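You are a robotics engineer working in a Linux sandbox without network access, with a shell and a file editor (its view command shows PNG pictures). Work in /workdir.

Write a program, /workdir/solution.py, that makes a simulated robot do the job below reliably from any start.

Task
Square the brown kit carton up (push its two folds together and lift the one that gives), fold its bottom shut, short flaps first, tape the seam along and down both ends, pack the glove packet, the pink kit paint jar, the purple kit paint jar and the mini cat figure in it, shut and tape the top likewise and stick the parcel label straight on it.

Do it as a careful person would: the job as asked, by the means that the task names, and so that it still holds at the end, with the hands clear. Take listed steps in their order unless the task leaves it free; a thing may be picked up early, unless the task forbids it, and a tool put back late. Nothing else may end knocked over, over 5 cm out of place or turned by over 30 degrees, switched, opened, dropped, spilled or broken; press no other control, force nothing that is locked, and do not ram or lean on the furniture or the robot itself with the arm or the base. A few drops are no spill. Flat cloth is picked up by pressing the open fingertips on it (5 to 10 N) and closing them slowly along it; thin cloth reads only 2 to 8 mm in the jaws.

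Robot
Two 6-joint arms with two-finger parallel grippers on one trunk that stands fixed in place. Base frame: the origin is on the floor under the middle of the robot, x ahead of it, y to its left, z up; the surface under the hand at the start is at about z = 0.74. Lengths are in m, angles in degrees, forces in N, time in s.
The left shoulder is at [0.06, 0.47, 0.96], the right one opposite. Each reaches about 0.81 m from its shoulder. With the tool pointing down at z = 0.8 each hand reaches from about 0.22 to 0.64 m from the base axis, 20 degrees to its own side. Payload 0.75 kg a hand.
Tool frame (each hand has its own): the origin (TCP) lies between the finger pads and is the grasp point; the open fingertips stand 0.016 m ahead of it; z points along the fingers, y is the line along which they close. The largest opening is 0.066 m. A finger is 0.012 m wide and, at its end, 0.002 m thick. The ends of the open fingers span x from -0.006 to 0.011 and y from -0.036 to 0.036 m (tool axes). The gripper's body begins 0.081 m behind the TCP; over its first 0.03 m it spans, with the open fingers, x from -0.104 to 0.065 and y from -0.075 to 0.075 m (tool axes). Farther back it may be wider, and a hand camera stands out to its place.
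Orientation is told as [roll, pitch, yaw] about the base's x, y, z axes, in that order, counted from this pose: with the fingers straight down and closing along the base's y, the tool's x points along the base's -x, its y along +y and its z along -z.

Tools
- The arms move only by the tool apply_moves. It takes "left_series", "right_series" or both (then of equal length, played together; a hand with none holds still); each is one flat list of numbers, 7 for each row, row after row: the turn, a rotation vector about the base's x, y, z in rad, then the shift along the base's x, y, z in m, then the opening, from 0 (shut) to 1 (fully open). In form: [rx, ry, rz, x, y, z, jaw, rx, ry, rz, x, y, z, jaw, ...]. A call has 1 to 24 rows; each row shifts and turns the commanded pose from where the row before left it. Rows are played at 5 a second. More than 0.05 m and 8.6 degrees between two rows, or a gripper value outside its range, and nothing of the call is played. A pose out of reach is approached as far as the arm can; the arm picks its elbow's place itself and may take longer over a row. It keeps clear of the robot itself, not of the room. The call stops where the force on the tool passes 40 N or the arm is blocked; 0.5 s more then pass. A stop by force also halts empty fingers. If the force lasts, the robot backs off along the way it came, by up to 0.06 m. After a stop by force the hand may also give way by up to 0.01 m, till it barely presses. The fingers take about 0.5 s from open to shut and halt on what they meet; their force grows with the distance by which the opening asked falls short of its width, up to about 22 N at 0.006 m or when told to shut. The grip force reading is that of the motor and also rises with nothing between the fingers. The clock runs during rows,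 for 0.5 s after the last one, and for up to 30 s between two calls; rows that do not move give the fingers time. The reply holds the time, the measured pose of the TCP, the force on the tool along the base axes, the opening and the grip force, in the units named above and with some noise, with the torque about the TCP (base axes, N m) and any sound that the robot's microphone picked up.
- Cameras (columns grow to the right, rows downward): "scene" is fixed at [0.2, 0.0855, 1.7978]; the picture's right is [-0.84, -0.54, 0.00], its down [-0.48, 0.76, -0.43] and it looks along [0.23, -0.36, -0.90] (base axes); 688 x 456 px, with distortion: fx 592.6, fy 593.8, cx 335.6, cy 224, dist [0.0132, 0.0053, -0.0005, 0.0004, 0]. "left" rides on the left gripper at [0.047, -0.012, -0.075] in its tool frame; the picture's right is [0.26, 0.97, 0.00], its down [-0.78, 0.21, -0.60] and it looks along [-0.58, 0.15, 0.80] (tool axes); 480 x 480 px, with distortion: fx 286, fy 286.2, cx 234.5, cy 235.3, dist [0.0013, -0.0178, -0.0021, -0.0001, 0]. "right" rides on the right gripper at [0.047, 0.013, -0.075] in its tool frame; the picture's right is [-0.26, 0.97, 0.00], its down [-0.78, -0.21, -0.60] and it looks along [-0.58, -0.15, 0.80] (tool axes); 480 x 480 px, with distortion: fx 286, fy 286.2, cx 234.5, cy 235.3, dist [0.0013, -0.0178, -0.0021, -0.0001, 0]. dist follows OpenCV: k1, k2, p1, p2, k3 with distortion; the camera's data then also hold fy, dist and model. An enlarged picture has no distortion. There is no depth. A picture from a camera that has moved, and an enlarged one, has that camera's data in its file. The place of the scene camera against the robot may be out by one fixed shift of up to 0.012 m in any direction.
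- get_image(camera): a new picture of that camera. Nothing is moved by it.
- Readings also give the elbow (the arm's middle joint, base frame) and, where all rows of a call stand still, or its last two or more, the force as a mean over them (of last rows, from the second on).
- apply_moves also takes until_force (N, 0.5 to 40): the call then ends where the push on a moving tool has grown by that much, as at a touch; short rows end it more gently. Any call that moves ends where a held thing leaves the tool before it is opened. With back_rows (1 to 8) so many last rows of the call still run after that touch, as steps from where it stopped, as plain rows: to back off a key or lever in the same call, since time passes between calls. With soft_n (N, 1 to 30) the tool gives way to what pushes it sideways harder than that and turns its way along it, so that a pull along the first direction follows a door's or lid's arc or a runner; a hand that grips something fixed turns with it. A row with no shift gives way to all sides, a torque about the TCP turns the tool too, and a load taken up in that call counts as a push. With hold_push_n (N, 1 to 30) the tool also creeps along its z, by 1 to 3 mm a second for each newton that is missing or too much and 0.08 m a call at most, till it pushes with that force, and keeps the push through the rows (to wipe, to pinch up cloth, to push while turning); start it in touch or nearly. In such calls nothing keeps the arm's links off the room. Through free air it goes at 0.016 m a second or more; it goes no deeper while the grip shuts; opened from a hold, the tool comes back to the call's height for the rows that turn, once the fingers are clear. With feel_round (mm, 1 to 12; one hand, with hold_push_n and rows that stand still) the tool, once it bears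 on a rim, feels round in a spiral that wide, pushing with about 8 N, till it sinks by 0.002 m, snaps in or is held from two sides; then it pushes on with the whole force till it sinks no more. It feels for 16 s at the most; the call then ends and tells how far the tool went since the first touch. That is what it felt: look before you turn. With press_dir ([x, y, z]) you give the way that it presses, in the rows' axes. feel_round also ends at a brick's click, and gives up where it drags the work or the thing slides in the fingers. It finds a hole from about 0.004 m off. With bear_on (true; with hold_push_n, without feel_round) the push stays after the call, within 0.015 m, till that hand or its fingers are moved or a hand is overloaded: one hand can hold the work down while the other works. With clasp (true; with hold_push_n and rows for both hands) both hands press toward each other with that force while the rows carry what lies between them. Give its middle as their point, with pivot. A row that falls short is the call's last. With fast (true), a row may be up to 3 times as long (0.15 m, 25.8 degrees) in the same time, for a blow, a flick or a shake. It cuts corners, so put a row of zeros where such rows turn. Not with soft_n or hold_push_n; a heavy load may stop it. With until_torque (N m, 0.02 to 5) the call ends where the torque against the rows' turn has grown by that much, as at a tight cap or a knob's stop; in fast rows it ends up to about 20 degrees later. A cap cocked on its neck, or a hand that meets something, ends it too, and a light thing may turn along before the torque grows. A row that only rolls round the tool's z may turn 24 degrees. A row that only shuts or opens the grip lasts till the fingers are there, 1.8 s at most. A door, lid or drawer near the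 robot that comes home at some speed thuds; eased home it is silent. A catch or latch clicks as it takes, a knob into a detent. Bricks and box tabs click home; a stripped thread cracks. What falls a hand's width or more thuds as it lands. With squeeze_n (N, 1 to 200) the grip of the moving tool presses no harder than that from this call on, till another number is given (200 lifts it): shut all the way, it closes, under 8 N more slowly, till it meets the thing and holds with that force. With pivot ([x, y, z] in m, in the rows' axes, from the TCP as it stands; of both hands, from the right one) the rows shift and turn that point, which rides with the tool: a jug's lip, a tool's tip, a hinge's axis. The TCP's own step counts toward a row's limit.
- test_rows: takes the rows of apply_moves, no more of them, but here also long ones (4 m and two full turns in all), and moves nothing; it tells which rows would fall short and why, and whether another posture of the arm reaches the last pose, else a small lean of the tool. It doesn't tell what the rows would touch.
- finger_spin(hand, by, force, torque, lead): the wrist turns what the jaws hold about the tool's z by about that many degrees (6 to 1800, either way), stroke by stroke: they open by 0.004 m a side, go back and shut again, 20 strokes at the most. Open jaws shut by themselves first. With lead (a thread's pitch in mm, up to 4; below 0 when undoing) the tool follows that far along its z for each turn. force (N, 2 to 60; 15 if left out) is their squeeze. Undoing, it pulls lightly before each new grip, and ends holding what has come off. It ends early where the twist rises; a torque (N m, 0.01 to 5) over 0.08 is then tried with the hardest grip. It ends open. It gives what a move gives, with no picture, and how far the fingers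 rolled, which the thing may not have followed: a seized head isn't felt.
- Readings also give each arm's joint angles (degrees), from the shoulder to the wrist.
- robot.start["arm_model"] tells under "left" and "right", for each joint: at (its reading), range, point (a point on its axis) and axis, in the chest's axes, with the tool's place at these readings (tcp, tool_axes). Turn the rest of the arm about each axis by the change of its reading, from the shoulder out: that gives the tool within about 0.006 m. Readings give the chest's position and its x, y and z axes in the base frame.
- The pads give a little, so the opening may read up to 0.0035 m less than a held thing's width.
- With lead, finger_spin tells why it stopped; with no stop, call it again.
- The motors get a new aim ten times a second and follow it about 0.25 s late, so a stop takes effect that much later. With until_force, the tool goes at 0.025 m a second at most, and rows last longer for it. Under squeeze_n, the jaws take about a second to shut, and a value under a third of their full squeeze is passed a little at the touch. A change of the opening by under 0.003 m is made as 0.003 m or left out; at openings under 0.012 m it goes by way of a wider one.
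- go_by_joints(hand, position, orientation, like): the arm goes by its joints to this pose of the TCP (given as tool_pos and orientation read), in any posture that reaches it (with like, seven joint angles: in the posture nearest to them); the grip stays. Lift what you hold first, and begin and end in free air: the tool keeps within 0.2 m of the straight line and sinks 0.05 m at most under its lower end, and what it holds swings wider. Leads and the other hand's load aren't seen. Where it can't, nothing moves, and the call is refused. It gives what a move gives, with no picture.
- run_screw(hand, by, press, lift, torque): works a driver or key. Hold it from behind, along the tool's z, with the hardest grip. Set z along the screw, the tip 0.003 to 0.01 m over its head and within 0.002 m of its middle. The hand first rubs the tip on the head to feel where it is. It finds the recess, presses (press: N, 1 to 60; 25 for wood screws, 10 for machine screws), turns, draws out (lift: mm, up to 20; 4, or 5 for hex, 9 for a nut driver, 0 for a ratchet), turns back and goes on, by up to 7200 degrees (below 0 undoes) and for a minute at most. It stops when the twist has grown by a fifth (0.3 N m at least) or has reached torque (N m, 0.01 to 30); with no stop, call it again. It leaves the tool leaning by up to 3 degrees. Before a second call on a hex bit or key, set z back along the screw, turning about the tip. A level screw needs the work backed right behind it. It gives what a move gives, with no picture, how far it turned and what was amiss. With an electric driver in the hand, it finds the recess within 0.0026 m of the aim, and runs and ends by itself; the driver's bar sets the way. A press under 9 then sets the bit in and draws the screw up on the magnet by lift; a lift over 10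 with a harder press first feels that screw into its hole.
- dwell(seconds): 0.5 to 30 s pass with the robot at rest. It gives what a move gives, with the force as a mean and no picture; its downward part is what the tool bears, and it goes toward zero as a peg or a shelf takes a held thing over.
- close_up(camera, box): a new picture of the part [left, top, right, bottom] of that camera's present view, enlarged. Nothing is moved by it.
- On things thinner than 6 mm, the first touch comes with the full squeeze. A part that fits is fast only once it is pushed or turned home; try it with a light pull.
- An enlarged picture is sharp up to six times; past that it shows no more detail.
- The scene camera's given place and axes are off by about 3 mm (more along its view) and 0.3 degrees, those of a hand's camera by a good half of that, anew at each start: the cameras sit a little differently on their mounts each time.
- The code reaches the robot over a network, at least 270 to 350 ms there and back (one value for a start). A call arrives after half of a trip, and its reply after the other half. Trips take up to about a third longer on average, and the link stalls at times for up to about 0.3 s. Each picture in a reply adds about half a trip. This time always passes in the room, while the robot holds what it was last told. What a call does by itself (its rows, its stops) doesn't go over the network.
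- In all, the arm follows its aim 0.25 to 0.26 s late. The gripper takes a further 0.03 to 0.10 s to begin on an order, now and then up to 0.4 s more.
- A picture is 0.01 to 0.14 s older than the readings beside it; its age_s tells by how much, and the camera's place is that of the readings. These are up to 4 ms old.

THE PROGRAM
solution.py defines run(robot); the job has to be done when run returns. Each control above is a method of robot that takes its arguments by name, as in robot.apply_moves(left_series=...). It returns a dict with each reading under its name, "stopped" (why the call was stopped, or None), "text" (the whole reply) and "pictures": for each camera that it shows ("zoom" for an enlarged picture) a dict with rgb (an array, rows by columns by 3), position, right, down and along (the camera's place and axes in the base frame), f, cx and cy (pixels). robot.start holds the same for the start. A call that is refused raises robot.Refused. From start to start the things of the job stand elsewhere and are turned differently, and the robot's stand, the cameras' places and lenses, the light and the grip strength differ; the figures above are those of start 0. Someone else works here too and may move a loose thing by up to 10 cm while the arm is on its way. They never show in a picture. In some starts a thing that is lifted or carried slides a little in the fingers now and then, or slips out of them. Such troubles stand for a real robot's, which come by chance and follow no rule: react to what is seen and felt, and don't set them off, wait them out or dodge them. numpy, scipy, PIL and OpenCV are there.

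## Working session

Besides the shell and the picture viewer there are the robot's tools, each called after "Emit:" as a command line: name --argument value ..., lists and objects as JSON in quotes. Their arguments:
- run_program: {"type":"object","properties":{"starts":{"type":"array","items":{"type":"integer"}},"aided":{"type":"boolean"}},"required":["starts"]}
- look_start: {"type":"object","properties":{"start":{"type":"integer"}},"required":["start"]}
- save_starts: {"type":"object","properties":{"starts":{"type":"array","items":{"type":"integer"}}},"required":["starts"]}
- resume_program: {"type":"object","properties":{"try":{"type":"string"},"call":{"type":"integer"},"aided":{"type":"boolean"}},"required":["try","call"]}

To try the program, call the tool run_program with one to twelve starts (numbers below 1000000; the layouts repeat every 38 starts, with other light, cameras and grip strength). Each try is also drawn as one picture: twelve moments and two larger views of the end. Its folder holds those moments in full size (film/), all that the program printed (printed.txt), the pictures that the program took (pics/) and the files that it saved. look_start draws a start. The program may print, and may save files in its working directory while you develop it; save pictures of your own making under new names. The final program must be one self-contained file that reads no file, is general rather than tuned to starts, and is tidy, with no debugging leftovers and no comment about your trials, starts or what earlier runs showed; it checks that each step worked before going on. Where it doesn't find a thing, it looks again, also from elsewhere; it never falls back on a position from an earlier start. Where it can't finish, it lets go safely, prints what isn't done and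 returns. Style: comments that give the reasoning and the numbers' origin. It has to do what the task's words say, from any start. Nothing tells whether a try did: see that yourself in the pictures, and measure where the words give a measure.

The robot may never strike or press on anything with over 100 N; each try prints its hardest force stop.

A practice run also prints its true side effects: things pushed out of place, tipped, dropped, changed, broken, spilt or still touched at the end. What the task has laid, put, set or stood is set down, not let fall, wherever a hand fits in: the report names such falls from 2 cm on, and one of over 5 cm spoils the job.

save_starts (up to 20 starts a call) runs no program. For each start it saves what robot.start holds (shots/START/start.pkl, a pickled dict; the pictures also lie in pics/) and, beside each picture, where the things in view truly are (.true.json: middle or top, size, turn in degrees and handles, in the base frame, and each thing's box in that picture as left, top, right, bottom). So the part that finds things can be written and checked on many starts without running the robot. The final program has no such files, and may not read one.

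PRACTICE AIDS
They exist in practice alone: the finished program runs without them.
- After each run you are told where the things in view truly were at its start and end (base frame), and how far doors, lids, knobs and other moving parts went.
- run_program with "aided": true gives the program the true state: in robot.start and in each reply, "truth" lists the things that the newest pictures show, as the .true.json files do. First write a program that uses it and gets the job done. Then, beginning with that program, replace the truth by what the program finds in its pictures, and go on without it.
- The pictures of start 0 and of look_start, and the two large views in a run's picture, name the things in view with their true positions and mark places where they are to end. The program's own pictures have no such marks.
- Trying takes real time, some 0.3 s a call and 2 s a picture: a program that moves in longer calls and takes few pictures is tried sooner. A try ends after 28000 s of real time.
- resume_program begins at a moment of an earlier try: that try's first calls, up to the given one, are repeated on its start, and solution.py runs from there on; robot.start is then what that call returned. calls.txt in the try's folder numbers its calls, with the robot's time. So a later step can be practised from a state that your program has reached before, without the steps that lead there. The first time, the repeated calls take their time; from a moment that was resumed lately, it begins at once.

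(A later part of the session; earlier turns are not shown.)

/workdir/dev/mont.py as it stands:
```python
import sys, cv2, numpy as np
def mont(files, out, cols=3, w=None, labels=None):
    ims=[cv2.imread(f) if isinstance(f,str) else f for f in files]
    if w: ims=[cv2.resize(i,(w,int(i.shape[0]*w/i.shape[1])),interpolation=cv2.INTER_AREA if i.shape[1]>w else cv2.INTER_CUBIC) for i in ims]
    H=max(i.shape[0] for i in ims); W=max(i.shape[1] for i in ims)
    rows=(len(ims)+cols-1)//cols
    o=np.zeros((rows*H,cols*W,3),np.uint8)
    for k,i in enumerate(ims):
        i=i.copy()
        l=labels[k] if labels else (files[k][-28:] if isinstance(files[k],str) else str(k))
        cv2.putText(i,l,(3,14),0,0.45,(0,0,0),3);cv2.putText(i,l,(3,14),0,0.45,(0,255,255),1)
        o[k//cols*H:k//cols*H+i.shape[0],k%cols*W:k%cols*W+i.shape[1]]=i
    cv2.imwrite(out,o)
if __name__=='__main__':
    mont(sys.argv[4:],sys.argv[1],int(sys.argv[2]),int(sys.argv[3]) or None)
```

View /workdir/v/a.png

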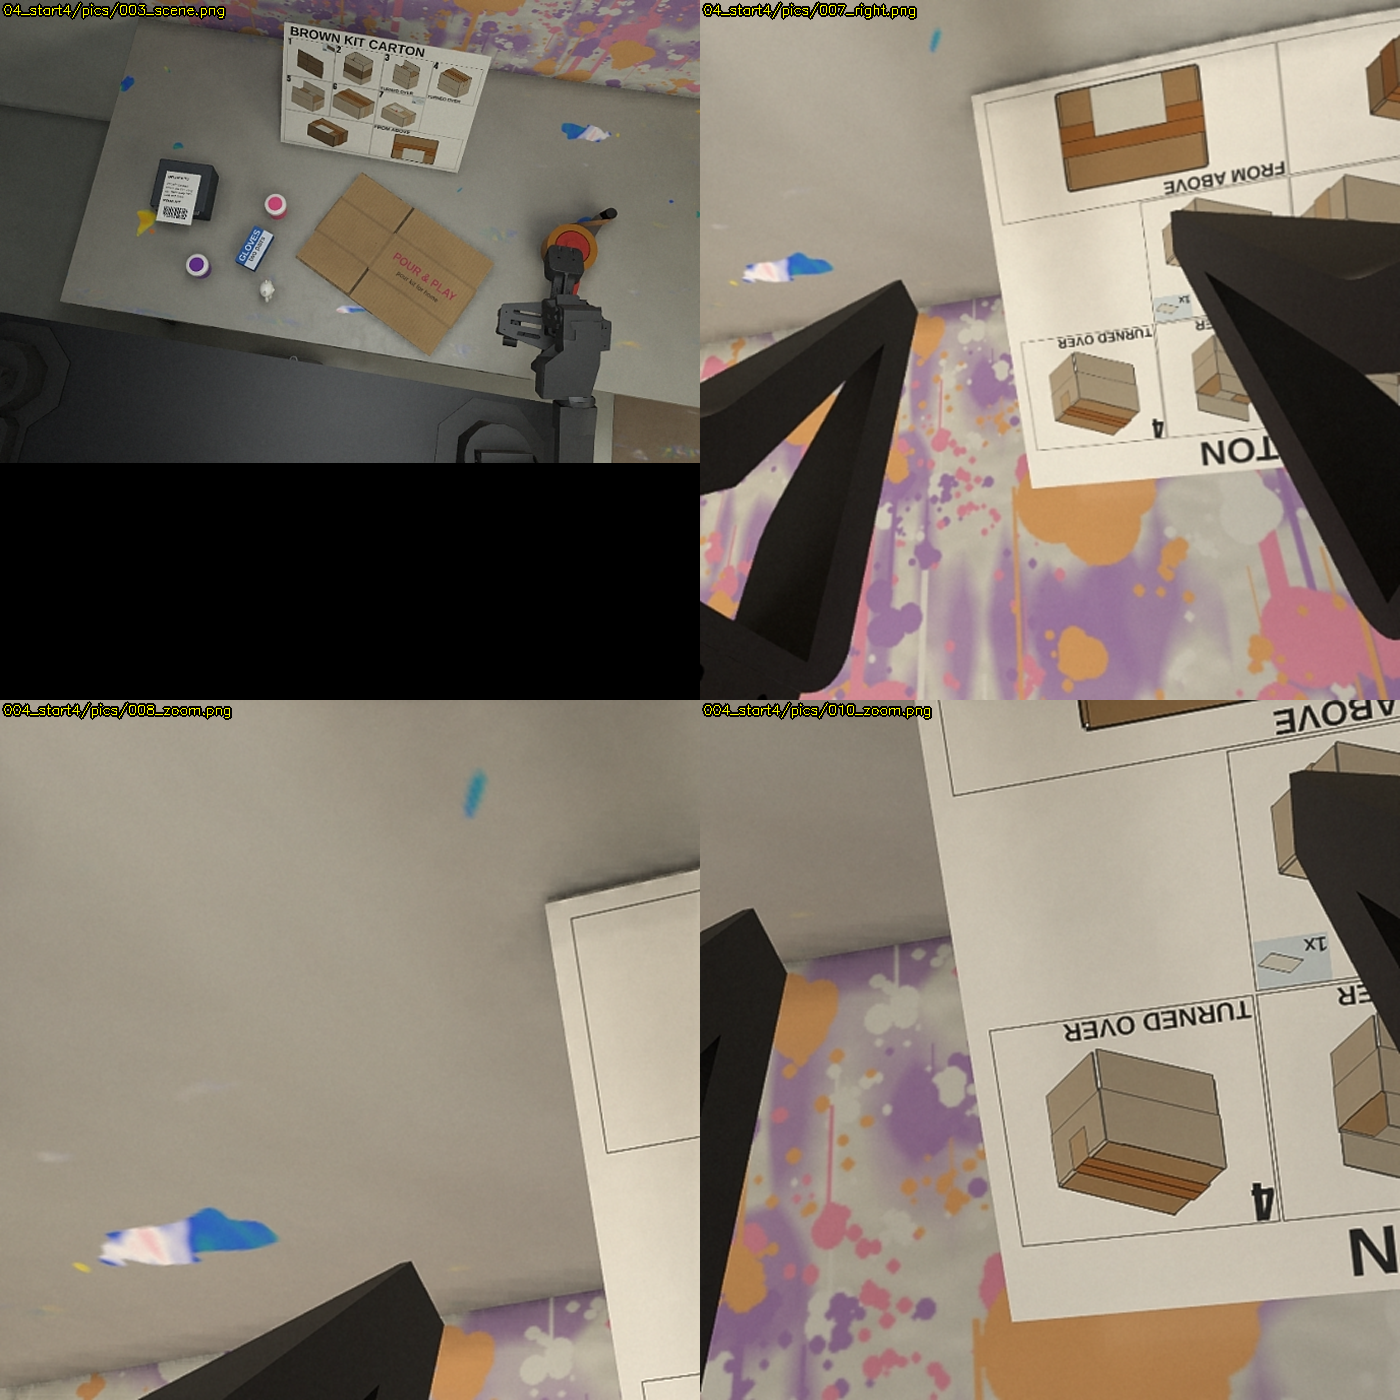

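```bash
cd /workdir; cat > solution.py <<'E'
import numpy as np, cv2, json
def run(robot):
    r=robot.go_by_joints(hand='right',position=[0.25,-0.25,1.15],orientation=[0,0,0])
    r=robot.go_by_joints(hand='left',position=[0.25,0.45,1.15],orientation=[0,0,0])
    r=robot.get_image(camera='scene')
    for b in ([270,15,490,175],[270,90,450,175],[510,190,630,320],[140,145,230,235]):
        robot.close_up(camera='scene',box=b)
    r=robot.go_by_joints(hand='right',position=[0.40,-0.62,0.95],orientation=[0,15,0]); print(r['text'])
    r=robot.get_image(camera='right')
    r=robot.go_by_joints(hand='right',position=[0.52,-0.62,0.88],orientation=[0,20,0]); print(r['text'])
    r=robot.get_image(camera='right')
    r=robot.go_by_joints(hand='right',position=[0.50,-0.53,0.85],orientation=[0,-10,-90]); print(r['text'])
    r=robot.get_image(camera='right')
    r=robot.go_by_joints(hand='right',position=[0.50,-0.72,0.85],orientation=[0,-10,90]); print(r['text'])
    r=robot.get_image(camera='right')
    r=robot.go_by_joints(hand='left',position=[0.36,0.24,0.87],orientation=[0,-20,0]); print(r['text'])
    r=robot.get_image(camera='left')
    r=robot.go_by_joints(hand='left',position=[0.47,0.37,0.85],orientation=[0,-30,-90]); print(r['text'])
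    r=robot.get_image(camera='left')
E
```

```text
(no output)
```

Emit:
run_program --starts '[4]'

```text
start 4: the program ran to its end; ended at 25 s after 19 calls; force stops 0; side effects: none; picture: runs/005_start4/film.png
truly, at the start (base frame, m): glove packet middle [0.406, 0.068, 0.753], turned -18.0 degrees; brown kit carton inside top [0.427, -0.156, 0.818], turned -118.0 degrees; kit paint jar middle [0.506, 0.037, 0.765], turned -179.0 degrees; kit paint jar middle [0.345, 0.178, 0.765], turned 126.0 degrees; mini cat figure middle [0.316, 0.018, 0.778], turned 3.0 degrees; parcel label middle [0.479, 0.243, 0.815], turned -89.0 degrees; label feeder middle [0.505, 0.243, 0.777], turned -89.0 degrees; brown kit carton left bottom flap middle [0.408, -0.106, 0.748], turned to 0.0 degrees (shut 90.0, open 0.0); brown kit carton front bottom flap middle [0.388, -0.136, 0.742], turned to 0.0 degrees (shut 90.0, open 0.0); brown kit carton back bottom flap middle [0.319, -0.268, 0.751], turned to 0.0 degrees (shut 90.0, open 0.0); brown kit carton left wall middle [0.483, -0.146, 0.748], turned to 2.0 degrees (shut 90.0, open 0.0); brown kit carton back wall middle [0.397, -0.31, 0.751], turned to 178.0 degrees (shut 90.0, open 0.0); brown kit carton left top flap middle [0.558, -0.185, 0.748], turned to 0.0 degrees (shut 90.0, open 0.0); brown kit carton front top flap middle [0.545, -0.218, 0.742], turned to 0.0 degrees (shut 90.0, open 0.0); brown kit carton back top flap middle [0.476, -0.351, 0.751], turned to 0.0 degrees (shut 90.0, open 0.0)
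truly, at the end (base frame, m): glove packet middle [0.406, 0.068, 0.753], turned -18.0 degrees; brown kit carton inside top [0.427, -0.156, 0.818], turned -118.0 degrees; kit paint jar middle [0.506, 0.037, 0.765], turned -179.0 degrees; kit paint jar middle [0.345, 0.178, 0.765], turned 126.0 degrees; mini cat figure middle [0.316, 0.018, 0.778], turned 3.0 degrees; parcel label middle [0.479, 0.243, 0.815], turned -89.0 degrees; red tape gun middle [0.473, -0.619, 0.769], turned -11.0 degrees; label feeder middle [0.505, 0.243, 0.777], turned -89.0 degrees; brown kit carton right top flap middle [0.456, -0.38, 0.744], turned to -0.0 degrees (shut 90.0, open 0.0); brown kit carton back top flap middle [0.476, -0.351, 0.751], turned to 0.0 degrees (shut 90.0, open 0.0); brown kit carton right wall middle [0.381, -0.341, 0.744], turned to 2.0 degrees (shut 90.0, open 0.0); brown kit carton back wall middle [0.397, -0.31, 0.751], turned to 178.0 degrees (shut 90.0, open 0.0)
truly, parts that move: brown kit carton left bottom flap turns from 90 (shut) to 0 (open) degrees: 0 at the start, 0 to 0 on the way, 0 at the end; brown kit carton front bottom flap turns from 90 (shut) to 0 (open) degrees: 0 at the start, 0 to 0 on the way, 0 at the end; brown kit carton back bottom flap turns from 90 (shut) to 0 (open) degrees: 0 at the start, 0 to 0 on the way, 0 at the end; brown kit carton left wall turns from 90 (shut) to 0 (open) degrees: 2 at the start, 2 to 2 on the way, 2 at the end; brown kit carton back wall turns from 90 (shut) to 0 (open) degrees: 178 at the start, 178 to 178 on the way, 178 at the end; brown kit carton left top flap turns from 90 (shut) to 0 (open) degrees: 0 at the start, 0 to 0 on the way, 0 at the end; brown kit carton front top flap turns from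 90 (shut) to 0 (open) degrees: 0 at the start, 0 to 0 on the way, 0 at the end; brown kit carton back top flap turns from 90 (shut) to 0 (open) degrees: 0 at the start, 0 to 0 on the way, 0 at the end
.4, -9.8, -89.6]
right_wrist_force: [8.9, -1.5, -2.1]
right_wrist_torque: [0.0, 0.21, -0.04]
right_grip_width: 0.066
right_finger_force: 0.1
right_joint angles: [-3.4, 28.3, 0.0, 95.4, -11.6, 58.5, 92.6]
right_elbow: [0.2548, -0.4821, 1.1961]
chest position: [0.0002, -0.0002, 0.9601]
chest axes: [[1.0, 0.0, 0.0], [0.0, 1.0, 0.0], [0.0, 0.0, 1.0]]
t: 17.6
left_tool_pos: [0.2524, 0.4492, 1.1467]
left_orientation: [0.1, 0.9, 0.0]
left_wrist_force: [2.6, 0.0, 1.3]
left_wrist_torque: [0.01, -0.09, -0.01]
left_grip_width: 0.066
left_finger_force: 0.1
left_joint angles: [6.2, -28.0, 0.0, 99.9, 0.0, 109.1, 6.2]
left_elbow: [-0.028, 0.4789, 1.2532]
right_tool_pos: [0.4966, -0.7171, 0.843]
right_orientation: [1.0, -10.3, 89.5]
right_wrist_force: [-11.4, 7.3, -0.4]
right_wrist_torque: [-0.16, -0.18, -0.07]
right_grip_width: 0.066
right_finger_force: 0.0
right_joint angles: [-32.8, 41.2, 0.0, 69.7, 8.4, 75.6, -125.0]
right_elbow: [0.2641, -0.6009, 1.1459]
chest position: [0.0002, -0.0002, 0.9601]
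chest axes: [[1.0, 0.0, 0.0], [0.0, 1.0, 0.0], [0.0, 0.0, 1.0]]
t: 20.5
left_tool_pos: [0.3609, 0.241, 0.8705]
left_orientation: [0.3, -20.0, 0.3]
left_wrist_force: [1.2, -1.1, 4.2]
left_wrist_torque: [0.09, 0.1, 0.07]
left_grip_width: 0.066
left_finger_force: 0.0
left_joint angles: [44.7, 7.2, 0.0, 122.6, -23.2, 38.3, 61.8]
left_elbow: [0.1291, 0.402, 1.2498]
right_tool_pos: [0.4968, -0.7174, 0.8432]
right_orientation: [1.0, -10.3, 89.5]
right_wrist_force: [-10.0, 7.1, 0.0]
right_wrist_torque: [-0.2, -0.21, -0.01]
right_grip_width: 0.066
right_finger_force: 0.0
right_joint angles: [-32.8, 41.3, 0.0, 69.5, 8.4, 75.7, -125.0]
right_elbow: [0.2641, -0.6009, 1.1459]
chest position: [0.0002, -0.0002, 0.9601]
chest axes: [[1.0, 0.0, 0.0], [0.0, 1.0, 0.0], [0.0, 0.0, 1.0]]
t: 24.2
left_tool_pos: [0.4648, 0.3699, 0.8452]
left_orientation: [-1.0, -29.6, -89.7]
left_wrist_force: [-7.6, -1.3, 0.9]
left_wrist_torque: [0.14, -0.15, 0.05]
left_grip_width: 0.066
left_finger_force: 0.1
left_joint angles: [0.2, 24.0, 0.0, 105.6, 36.0, 57.0, -111.5]
left_elbow: [0.2359, 0.4692, 1.2101]
right_tool_pos: [0.4972, -0.718, 0.8431]
right_orientation: [0.9, -10.3, 89.5]
right_wrist_force: [-7.8, 5.7, 0.4]
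right_wrist_torque: [-0.15, -0.14, -0.03]
right_grip_width: 0.066
right_finger_force: 0.1
right_joint angles: [-32.8, 41.4, 0.0, 69.3, 8.4, 75.8, -125.0]
right_elbow: [0.2641, -0.6021, 1.1459]
chest position: [0.0002, -0.0002, 0.9601]
chest axes: [[1.0, 0.0, 0.0], [0.0, 1.0, 0.0], [0.0, 0.0, 1.0]]
```

```bash
cd /workdir; P=runs/005_start4/pics; ls $P | grep png; python3 dev/mont.py v/a.png 2 700 $P/00[4567]_zoom.png;  python3 dev/mont.py v/b.png 3 480 $P/0{09,11,13,15}_right.png $P/0{17,19}_left.png
```

```text
000_left.png
000_right.png
000_scene.png
003_scene.png
004_zoom.png
005_zoom.png
006_zoom.png
007_zoom.png
009_right.png
012_right.png
014_right.png
017_right.png
019_left.png
022_left.png[ WARN:0@0.013] global loadsave.cpp:275 findDecoder imread_('runs/005_start4/pics/011_right.png'): can't open/read file: check file path/integrity
[ WARN:0@0.013] global loadsave.cpp:275 findDecoder imread_('runs/005_start4/pics/013_right.png'): can't open/read file: check file path/integrity
[ WARN:0@0.013] global loadsave.cpp:275 findDecoder imread_('runs/005_start4/pics/015_right.png'): can't open/read file: check file path/integrity
[ WARN:0@0.013] global loadsave.cpp:275 findDecoder imread_('runs/005_start4/pics/017_left.png'): can't open/read file: check file path/integrity
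Traceback (most recent call last):
  File "/workdir/dev/mont.py", line 15, in <module>
    mont(sys.argv[4:],sys.argv[1],int(sys.argv[2]),int(sys.argv[3]) or None)
    ~~~~^^^^^^^^^^^^^^^^^^^^^^^^^^^^^^^^^^^^^^^^^^^^^^^^^^^^^^^^^^^^^^^^^^^^
  File "/workdir/dev/mont.py", line 4, in mont
    if w: ims=[cv2.resize(i,(w,int(i.shape[0]*w/i.shape[1])),interpolation=cv2.INTER_AREA if i.shape[1]>w else cv2.INTER_CUBIC) for i in ims]
                                   ^^^^^^^
AttributeError: 'NoneType' object has no attribute 'shape'
```

View /workdir/v/a.png

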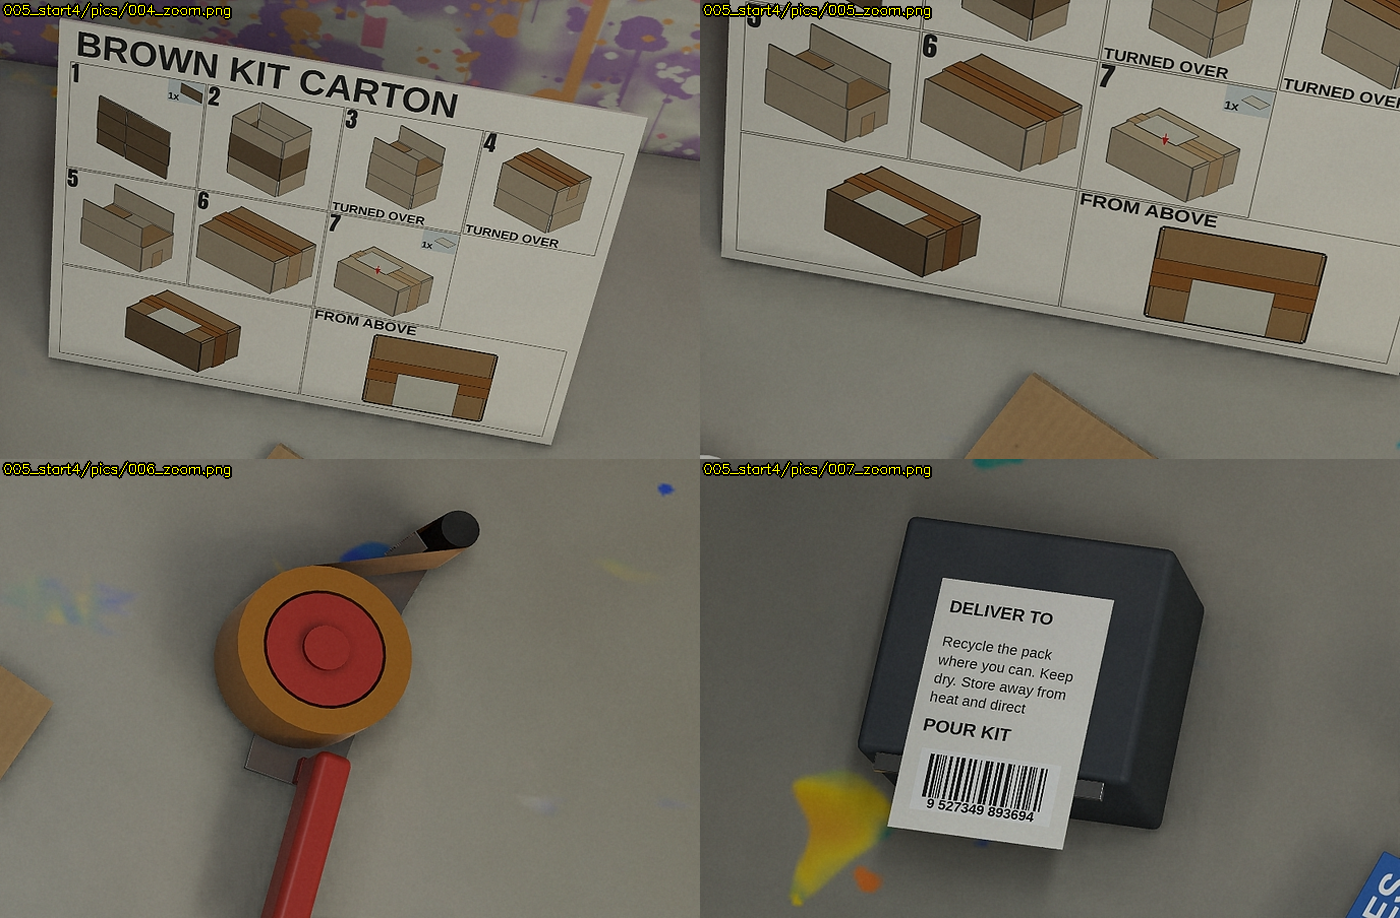

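View /workdir/v/b.png

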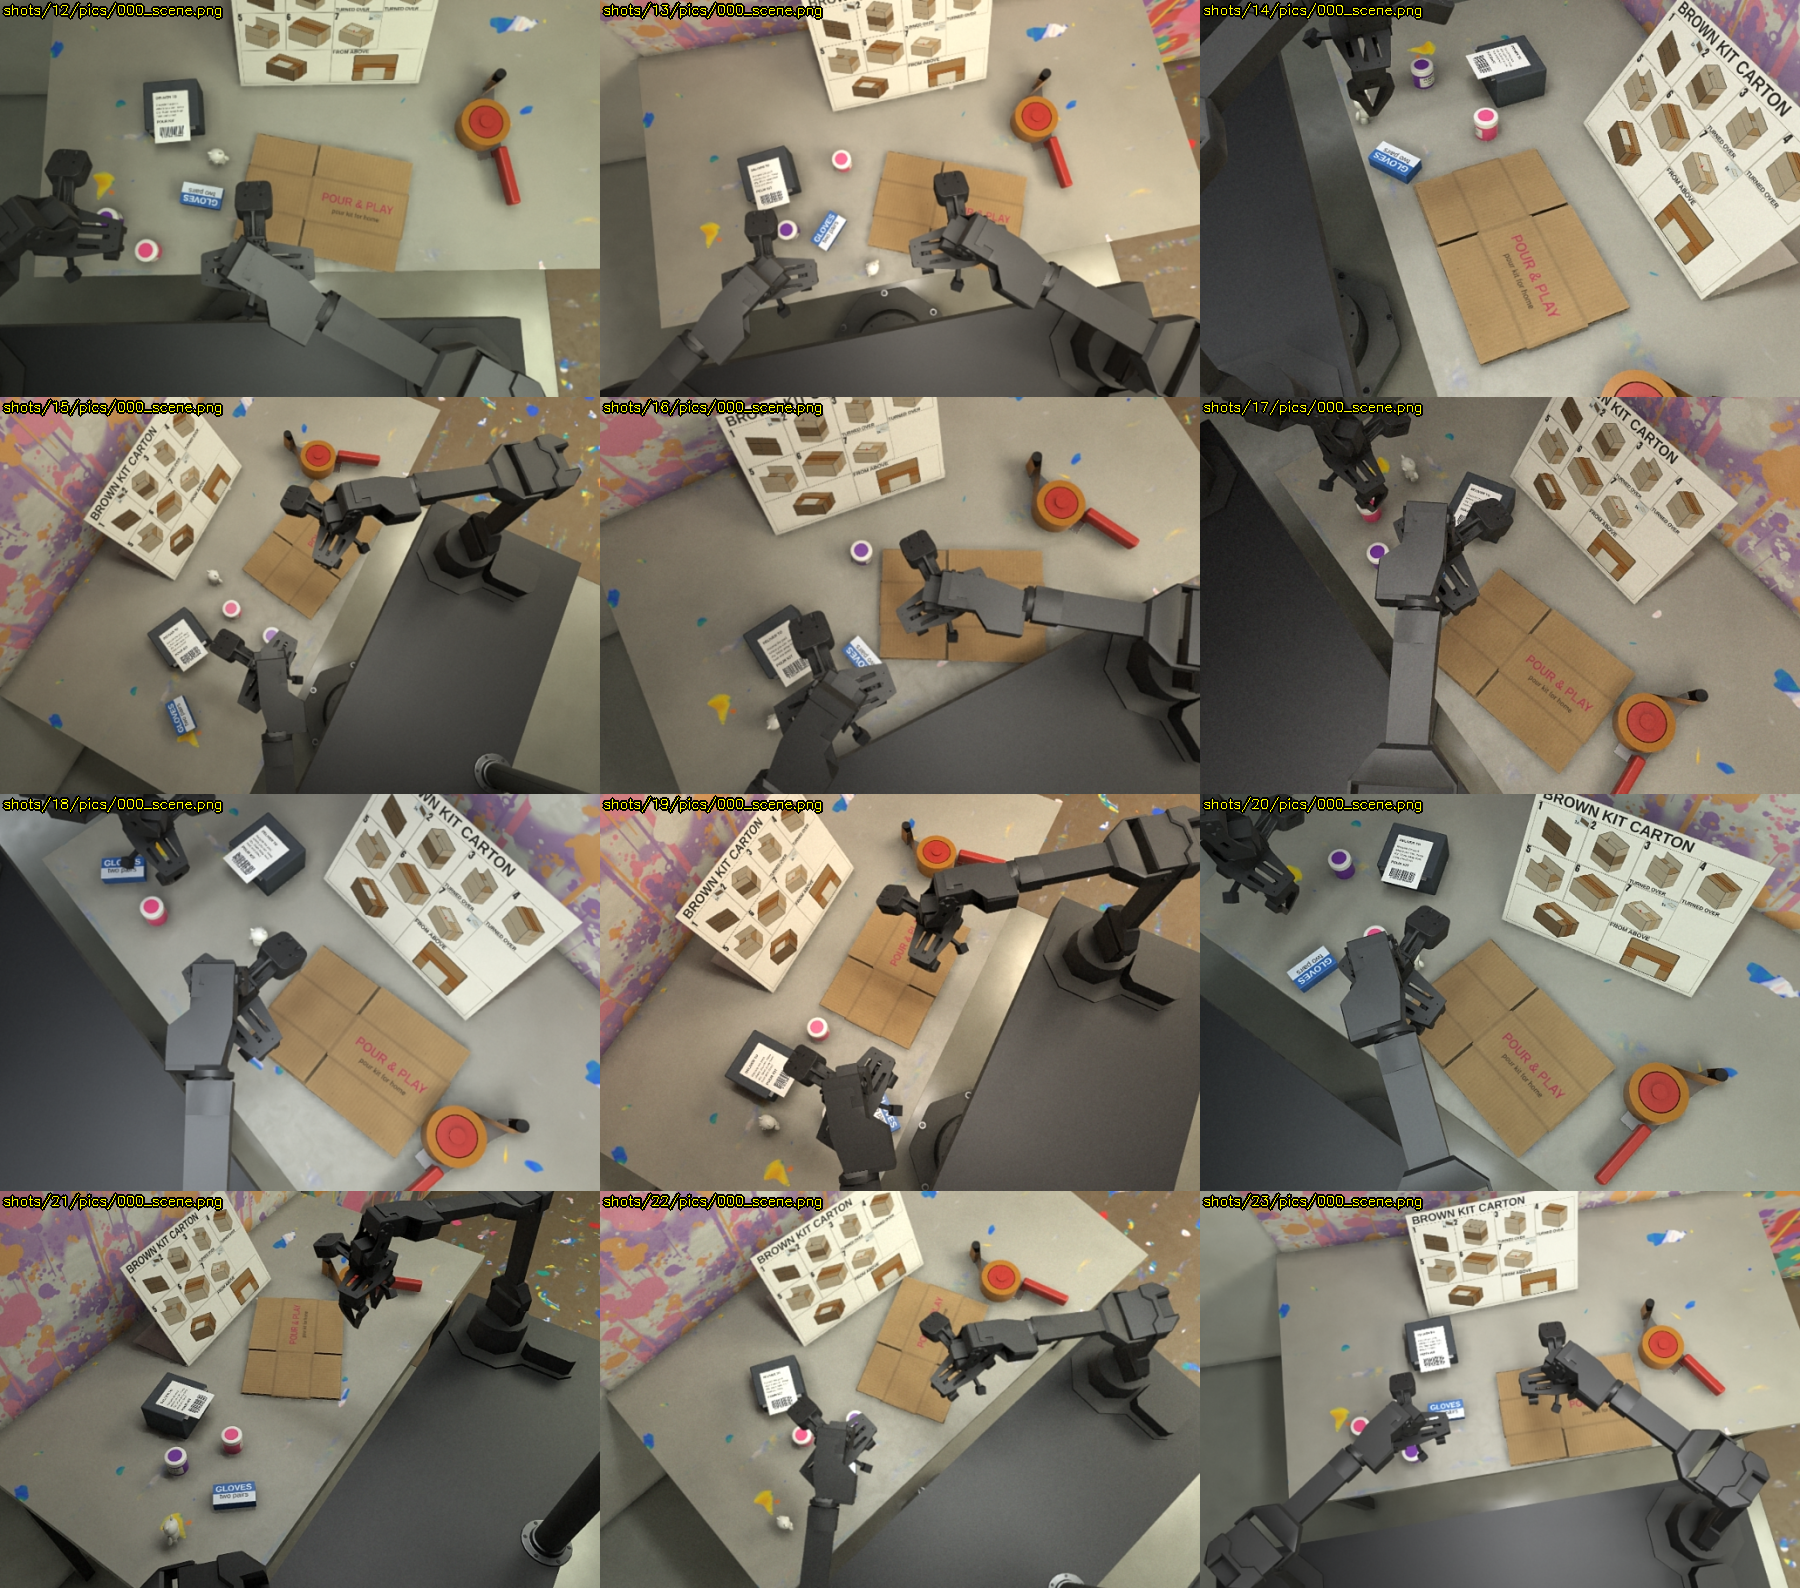

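```bash
cd /workdir; P=runs/005_start4/pics; python3 dev/mont.py v/b.png 3 480 $P/0{09,12,14,17}_right.png $P/0{19,22}_left.png
```

```text
(no output)
```

View /workdir/v/b.png

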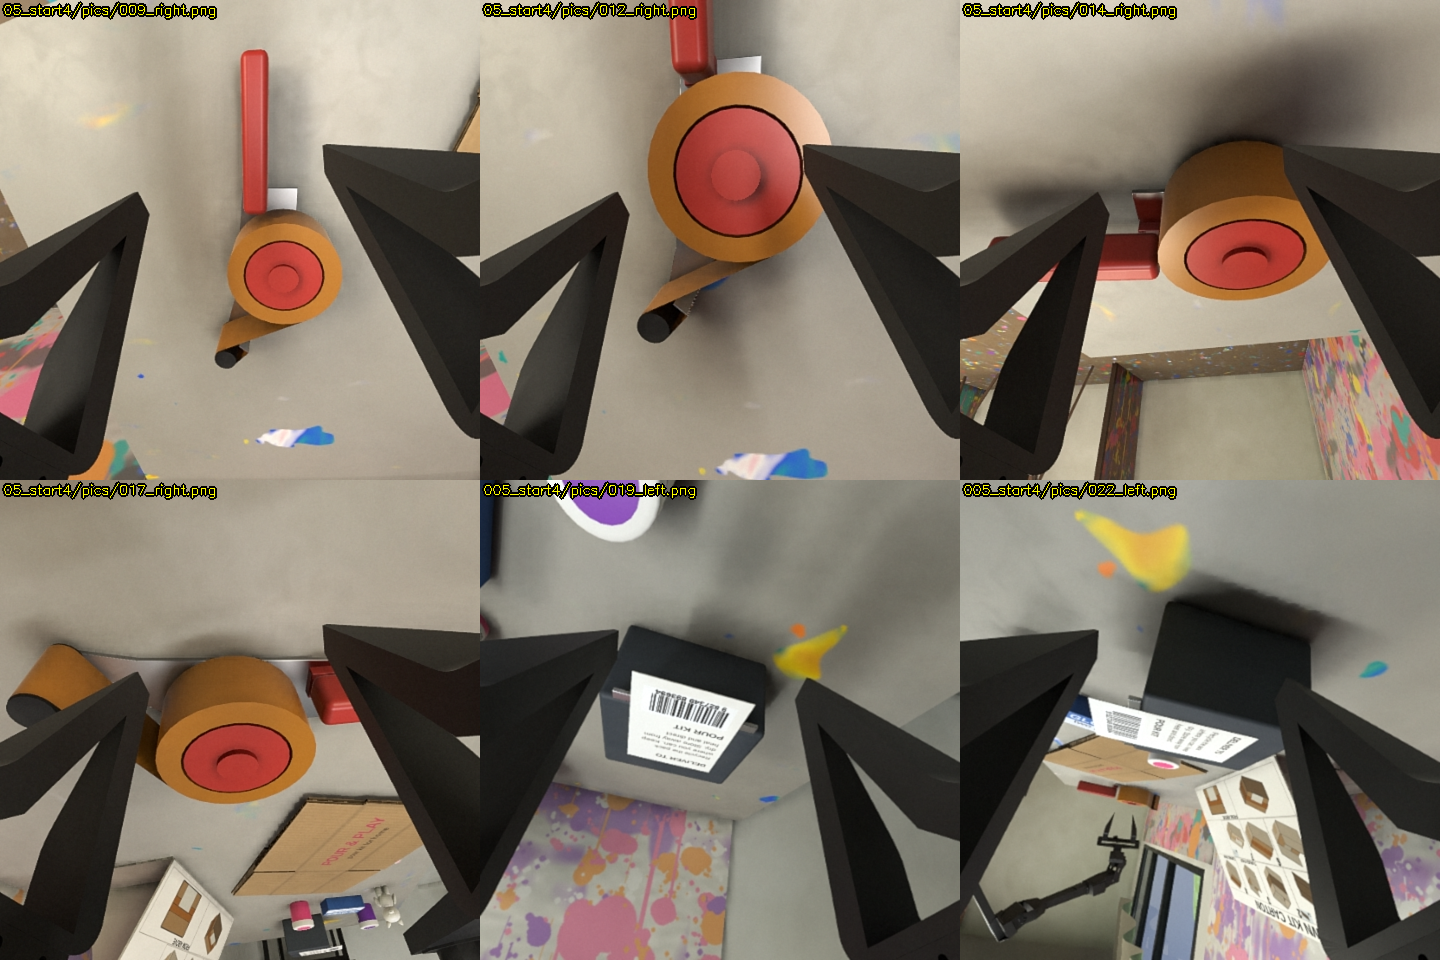

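```bash
cd /workdir; python3 - <<'E'
import json,pickle,numpy as np
for s in range(38):
    st=pickle.load(open(f'shots/{s}/start.pkl','rb'))
    m=st['arm_model']; p=st['pictures']['scene']
    P=np.array(m['right']['point']); 
    a=np.array(p['along']); c=np.array(p['position']); hit=c+a*(0.74-c[2])/a[2]
    print(s, st['chest position'], m['left']['point'][1], np.round([np.linalg.norm(P[3]-P[1]),np.linalg.norm(P[5]-P[3]),np.linalg.norm(m['right']['tcp']-P[5])],3), np.round(st['left_tool_pos'],2), np.round(st['left_orientation']), np.round(st['right_tool_pos'],2),np.round(st['right_orientation']), np.round(hit[:2],2), st['pictures']['left']['f'])
E
```

```text
0 [-0.0002, 0.0, 0.96] [0.06, 0.47, 0.0] [0.306 0.3   0.2  ] [0.35 0.05 0.97] [ 1.  0. -0.] [ 0.35 -0.23  1.08] [-0.  0.  0.] [ 0.47 -0.34] 286.0
1 [-0.0001, 0.0001, 0.96] [0.06, 0.47, 0.0] [0.306 0.3   0.2  ] [0.28 0.07 1.05] [ 1.  0. -0.] [ 0.34 -0.24  1.09] [-0.  0. -0.] [ 0.49 -0.18] 286.0
2 [-0.0, -0.0, 0.9598] [0.06, 0.47, 0.0] [0.306 0.3   0.2  ] [0.37 0.2  1.05] [0. 0. 0.] [ 0.32 -0.15  1.03] [-0.  0.  0.] [ 0.43 -0.09] 286.0
3 [-0.0, -0.0, 0.96] [0.06, 0.47, 0.0] [0.306 0.3   0.2  ] [0.34 0.08 0.97] [ 1.  0. -0.] [ 0.42 -0.33  1.05] [-0.  1.  0.] [ 0.4  -0.23] 286.0
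4 [0.0002, -0.0002, 0.9601] [0.06, 0.47, 0.0] [0.306 0.3   0.2  ] [0.34 0.1  1.  ] [ 1.  0. -0.] [ 0.26 -0.12  1.07] [-1.  0.  0.] [ 0.48 -0.11] 286.0
5 [-0.0, -0.0002, 0.9599] [0.06, 0.47, 0.0] [0.306 0.3   0.2  ] [0.27 0.11 1.08] [ 1.  0. -0.] [ 0.36 -0.21  1.06] [-0.  0. -0.] [ 0.51 -0.07] 286.0
6 [-0.0002, 0.0002, 0.96] [0.06, 0.47, 0.0] [0.306 0.3   0.2  ] [0.35 0.33 1.05] [ 0.  0. -0.] [ 0.35 -0.05  1.  ] [-1.  0.  0.] [ 0.52 -0.01] 286.0
7 [-0.0001, 0.0, 0.9599] [0.06, 0.47, 0.0] [0.306 0.3   0.2  ] [0.38 0.64 1.05] [-1.  2.  0.] [ 0.4 -0.3  1. ] [-0.  0.  0.] [ 0.47 -0.22] 286.0
8 [-0.0001, 0.0001, 0.96] [0.06, 0.47, 0.0] [0.306 0.3   0.2  ] [0.37 0.65 1.05] [-1.  2.  0.] [ 0.45 -0.29  1.01] [-0.  1.  0.] [0.51 0.12] 286.0
9 [-0.0001, -0.0001, 0.9599] [0.06, 0.47, 0.0] [0.306 0.3   0.2  ] [0.32 0.14 1.03] [ 1.  0. -0.] [ 0.37 -0.19  1.02] [-0.  0.  0.] [ 0.49 -0.2 ] 286.0
10 [-0.0001, 0.0, 0.9601] [0.06, 0.47, 0.0] [0.306 0.3   0.2  ] [0.27 0.09 1.07] [ 1.  0. -0.] [ 0.41 -0.2   0.98] [-0.  0.  0.] [ 0.47 -0.14] 286.0
11 [0.0001, 0.0, 0.96] [0.06, 0.47, 0.0] [0.306 0.3   0.2  ] [0.33 0.12 1.01] [ 1.  0. -0.] [ 0.31 -0.17  1.09] [-0.  0.  0.] [ 0.43 -0.12] 286.0
12 [-0.0001, -0.0, 0.96] [0.06, 0.47, 0.0] [0.306 0.3   0.2  ] [0.32 0.15 1.07] [ 0.  0. -0.] [ 0.27 -0.1   1.08] [-1.  0.  0.] [ 0.45 -0.14] 286.0
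13 [-0.0002, -0.0, 0.9601] [0.06, 0.47, 0.0] [0.306 0.3   0.2  ] [0.32 0.14 1.  ] [ 0.  0. -0.] [ 0.32 -0.16  1.06] [-1.  0.  0.] [ 0.5  -0.09] 286.0
14 [-0.0, -0.0003, 0.9599] [0.06, 0.47, 0.0] [0.306 0.3   0.2  ] [0.35 0.07 0.97] [ 1.  1. -0.] [ 0.31 -0.17  1.06] [-0.  0.  0.] [ 0.49 -0.17] 286.0
15 [0.0002, -0.0003, 0.96] [0.06, 0.47, 0.0] [0.306 0.3   0.2  ] [0.35 0.05 1.01] [ 1.  0. -0.] [ 0.34 -0.24  1.09] [-0.  0.  0.] [ 0.42 -0.19] 286.0
16 [-0.0001, -0.0001, 0.9602] [0.06, 0.47, 0.0] [0.306 0.3   0.2  ] [0.27 0.1  1.08] [1. 0. 0.] [ 0.34 -0.11  0.98] [-0.  0.  0.] [ 0.44 -0.07] 286.0
17 [-0.0, 0.0, 0.9599] [0.06, 0.47, 0.0] [0.306 0.3   0.2  ] [0.33 0.11 1.  ] [ 1.  0. -0.] [ 0.33 -0.14  1.06] [-0.  0.  0.] [ 0.45 -0.09] 286.0
18 [-0.0001, -0.0002, 0.96] [0.06, 0.47, 0.0] [0.306 0.3   0.2  ] [0.39 0.15 0.98] [ 1.  0. -0.] [ 0.31 -0.17  1.06] [-0.  0.  0.] [ 0.46 -0.11] 286.0
19 [-0.0001, -0.0001, 0.9602] [0.06, 0.47, 0.0] [0.306 0.3   0.2  ] [0.35 0.07 1.04] [1. 0. 0.] [ 0.38 -0.24  1.01] [-0.  0.  0.] [ 0.45 -0.23] 286.0
20 [-0.0, 0.0, 0.9599] [0.06, 0.47, 0.0] [0.306 0.3   0.2  ] [0.37 0.19 1.01] [ 1.  0. -0.] [ 0.34 -0.1   1.02] [-1.  0.  0.] [ 0.52 -0.14] 286.0
21 [-0.0, -0.0, 0.9601] [0.06, 0.47, 0.0] [0.306 0.3   0.2  ] [0.33 0.72 1.  ] [-1.  2.  0.] [ 0.26 -0.12  1.08] [-1.  0.  0.] [ 0.44 -0.14] 286.0
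22 [0.0001, 0.0001, 0.96] [0.06, 0.47, 0.0] [0.306 0.3   0.2  ] [0.31 0.18 1.1 ] [ 0.  0. -0.] [ 0.27 -0.1   1.09] [-0.  0.  0.] [ 0.44 -0.07] 286.0
23 [0.0001, 0.0001, 0.9599] [0.06, 0.47, 0.0] [0.306 0.3   0.2  ] [0.34 0.11 0.97] [ 1.  0. -0.] [ 0.38 -0.18  1.02] [-1.  0.  0.] [ 0.5  -0.08] 286.0
24 [0.0001, 0.0, 0.9599] [0.06, 0.47, 0.0] [0.306 0.3   0.2  ] [0.29 0.05 1.04] [1. 0. 0.] [ 0.39 -0.38  1.09] [-0.  0.  0.] [ 0.44 -0.16] 286.0
25 [-0.0002, 0.0002, 0.9601] [0.06, 0.47, 0.0] [0.306 0.3   0.2  ] [0.43 0.3  1.05] [ 0.  1. -0.] [ 0.34 -0.1   1.02] [-1.  0.  0.] [ 0.53 -0.05] 286.0
26 [0.0001, 0.0, 0.9602] [0.06, 0.47, 0.0] [0.306 0.3   0.2  ] [0.34 0.11 1.04] [ 0.  0. -0.] [ 0.35 -0.23  1.05] [-0.  1.  0.] [ 0.44 -0.15] 286.0
27 [0.0, 0.0001, 0.9602] [0.06, 0.47, 0.0] [0.306 0.3   0.2  ] [0.35 0.05 1.  ] [ 1.  0. -0.] [ 0.35 -0.24  1.05] [-0.  0.  0.] [ 0.46 -0.16] 286.0
28 [-0.0, -0.0, 0.96] [0.06, 0.47, 0.0] [0.306 0.3   0.2  ] [0.32 0.15 1.01] [0. 0. 0.] [ 0.34 -0.1   0.97] [-0.  0.  0.] [0.43 0.02] 286.0
29 [0.0001, -0.0001, 0.96] [0.06, 0.47, 0.0] [0.306 0.3   0.2  ] [0.34 0.08 0.98] [ 1.  0. -0.] [ 0.37 -0.28  1.06] [-0.  0.  0.] [ 0.49 -0.22] 286.0
30 [-0.0001, -0.0001, 0.96] [0.06, 0.47, 0.0] [0.306 0.3   0.2  ] [0.35 0.03 0.97] [1. 0. 0.] [ 0.41 -0.36  1.  ] [-0.  0.  0.] [ 0.44 -0.17] 286.0
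31 [0.0001, -0.0, 0.9599] [0.06, 0.47, 0.0] [0.306 0.3   0.2  ] [0.29 0.   1.04] [ 1.  0. -0.] [ 0.33 -0.31  1.  ] [-0.  0.  0.] [ 0.35 -0.22] 286.0
32 [0.0002, -0.0001, 0.9601] [0.06, 0.47, 0.0] [0.306 0.3   0.2  ] [0.35 0.06 0.98] [ 1.  0. -0.] [ 0.39 -0.39  1.05] [-0.  1.  0.] [ 0.55 -0.2 ] 286.0
33 [0.0001, 0.0, 0.9601] [0.06, 0.47, 0.0] [0.306 0.3   0.2  ] [0.35 0.07 0.98] [ 1.  0. -0.] [ 0.4  -0.31  1.05] [-0.  0.  0.] [ 0.45 -0.14] 286.0
34 [0.0, 0.0001, 0.9601] [0.06, 0.47, 0.0] [0.306 0.3   0.2  ] [0.39 0.25 1.03] [ 0.  1. -0.] [ 0.34 -0.09  1.03] [-1.  0.  0.] [ 0.4  -0.04] 286.0
35 [0.0001, -0.0, 0.96] [0.06, 0.47, 0.0] [0.306 0.3   0.2  ] [0.36 0.22 1.04] [ 0.  0. -0.] [ 0.28 -0.09  1.08] [-0.  0.  0.] [ 0.5  -0.05] 286.0
36 [-0.0, -0.0002, 0.9601] [0.06, 0.47, 0.0] [0.306 0.3   0.2  ] [0.39 0.24 1.04] [0. 1. 0.] [ 0.34 -0.09  0.98] [-0.  0.  0.] [ 0.48 -0.1 ] 286.0
37 [-0.0, 0.0001, 0.96] [0.06, 0.47, 0.0] [0.306 0.3   0.2  ] [0.35 0.06 0.97] [ 1.  0. -0.] [ 0.36 -0.22  1.03] [-0.  0.  0.] [ 0.4  -0.08] 286.0
```

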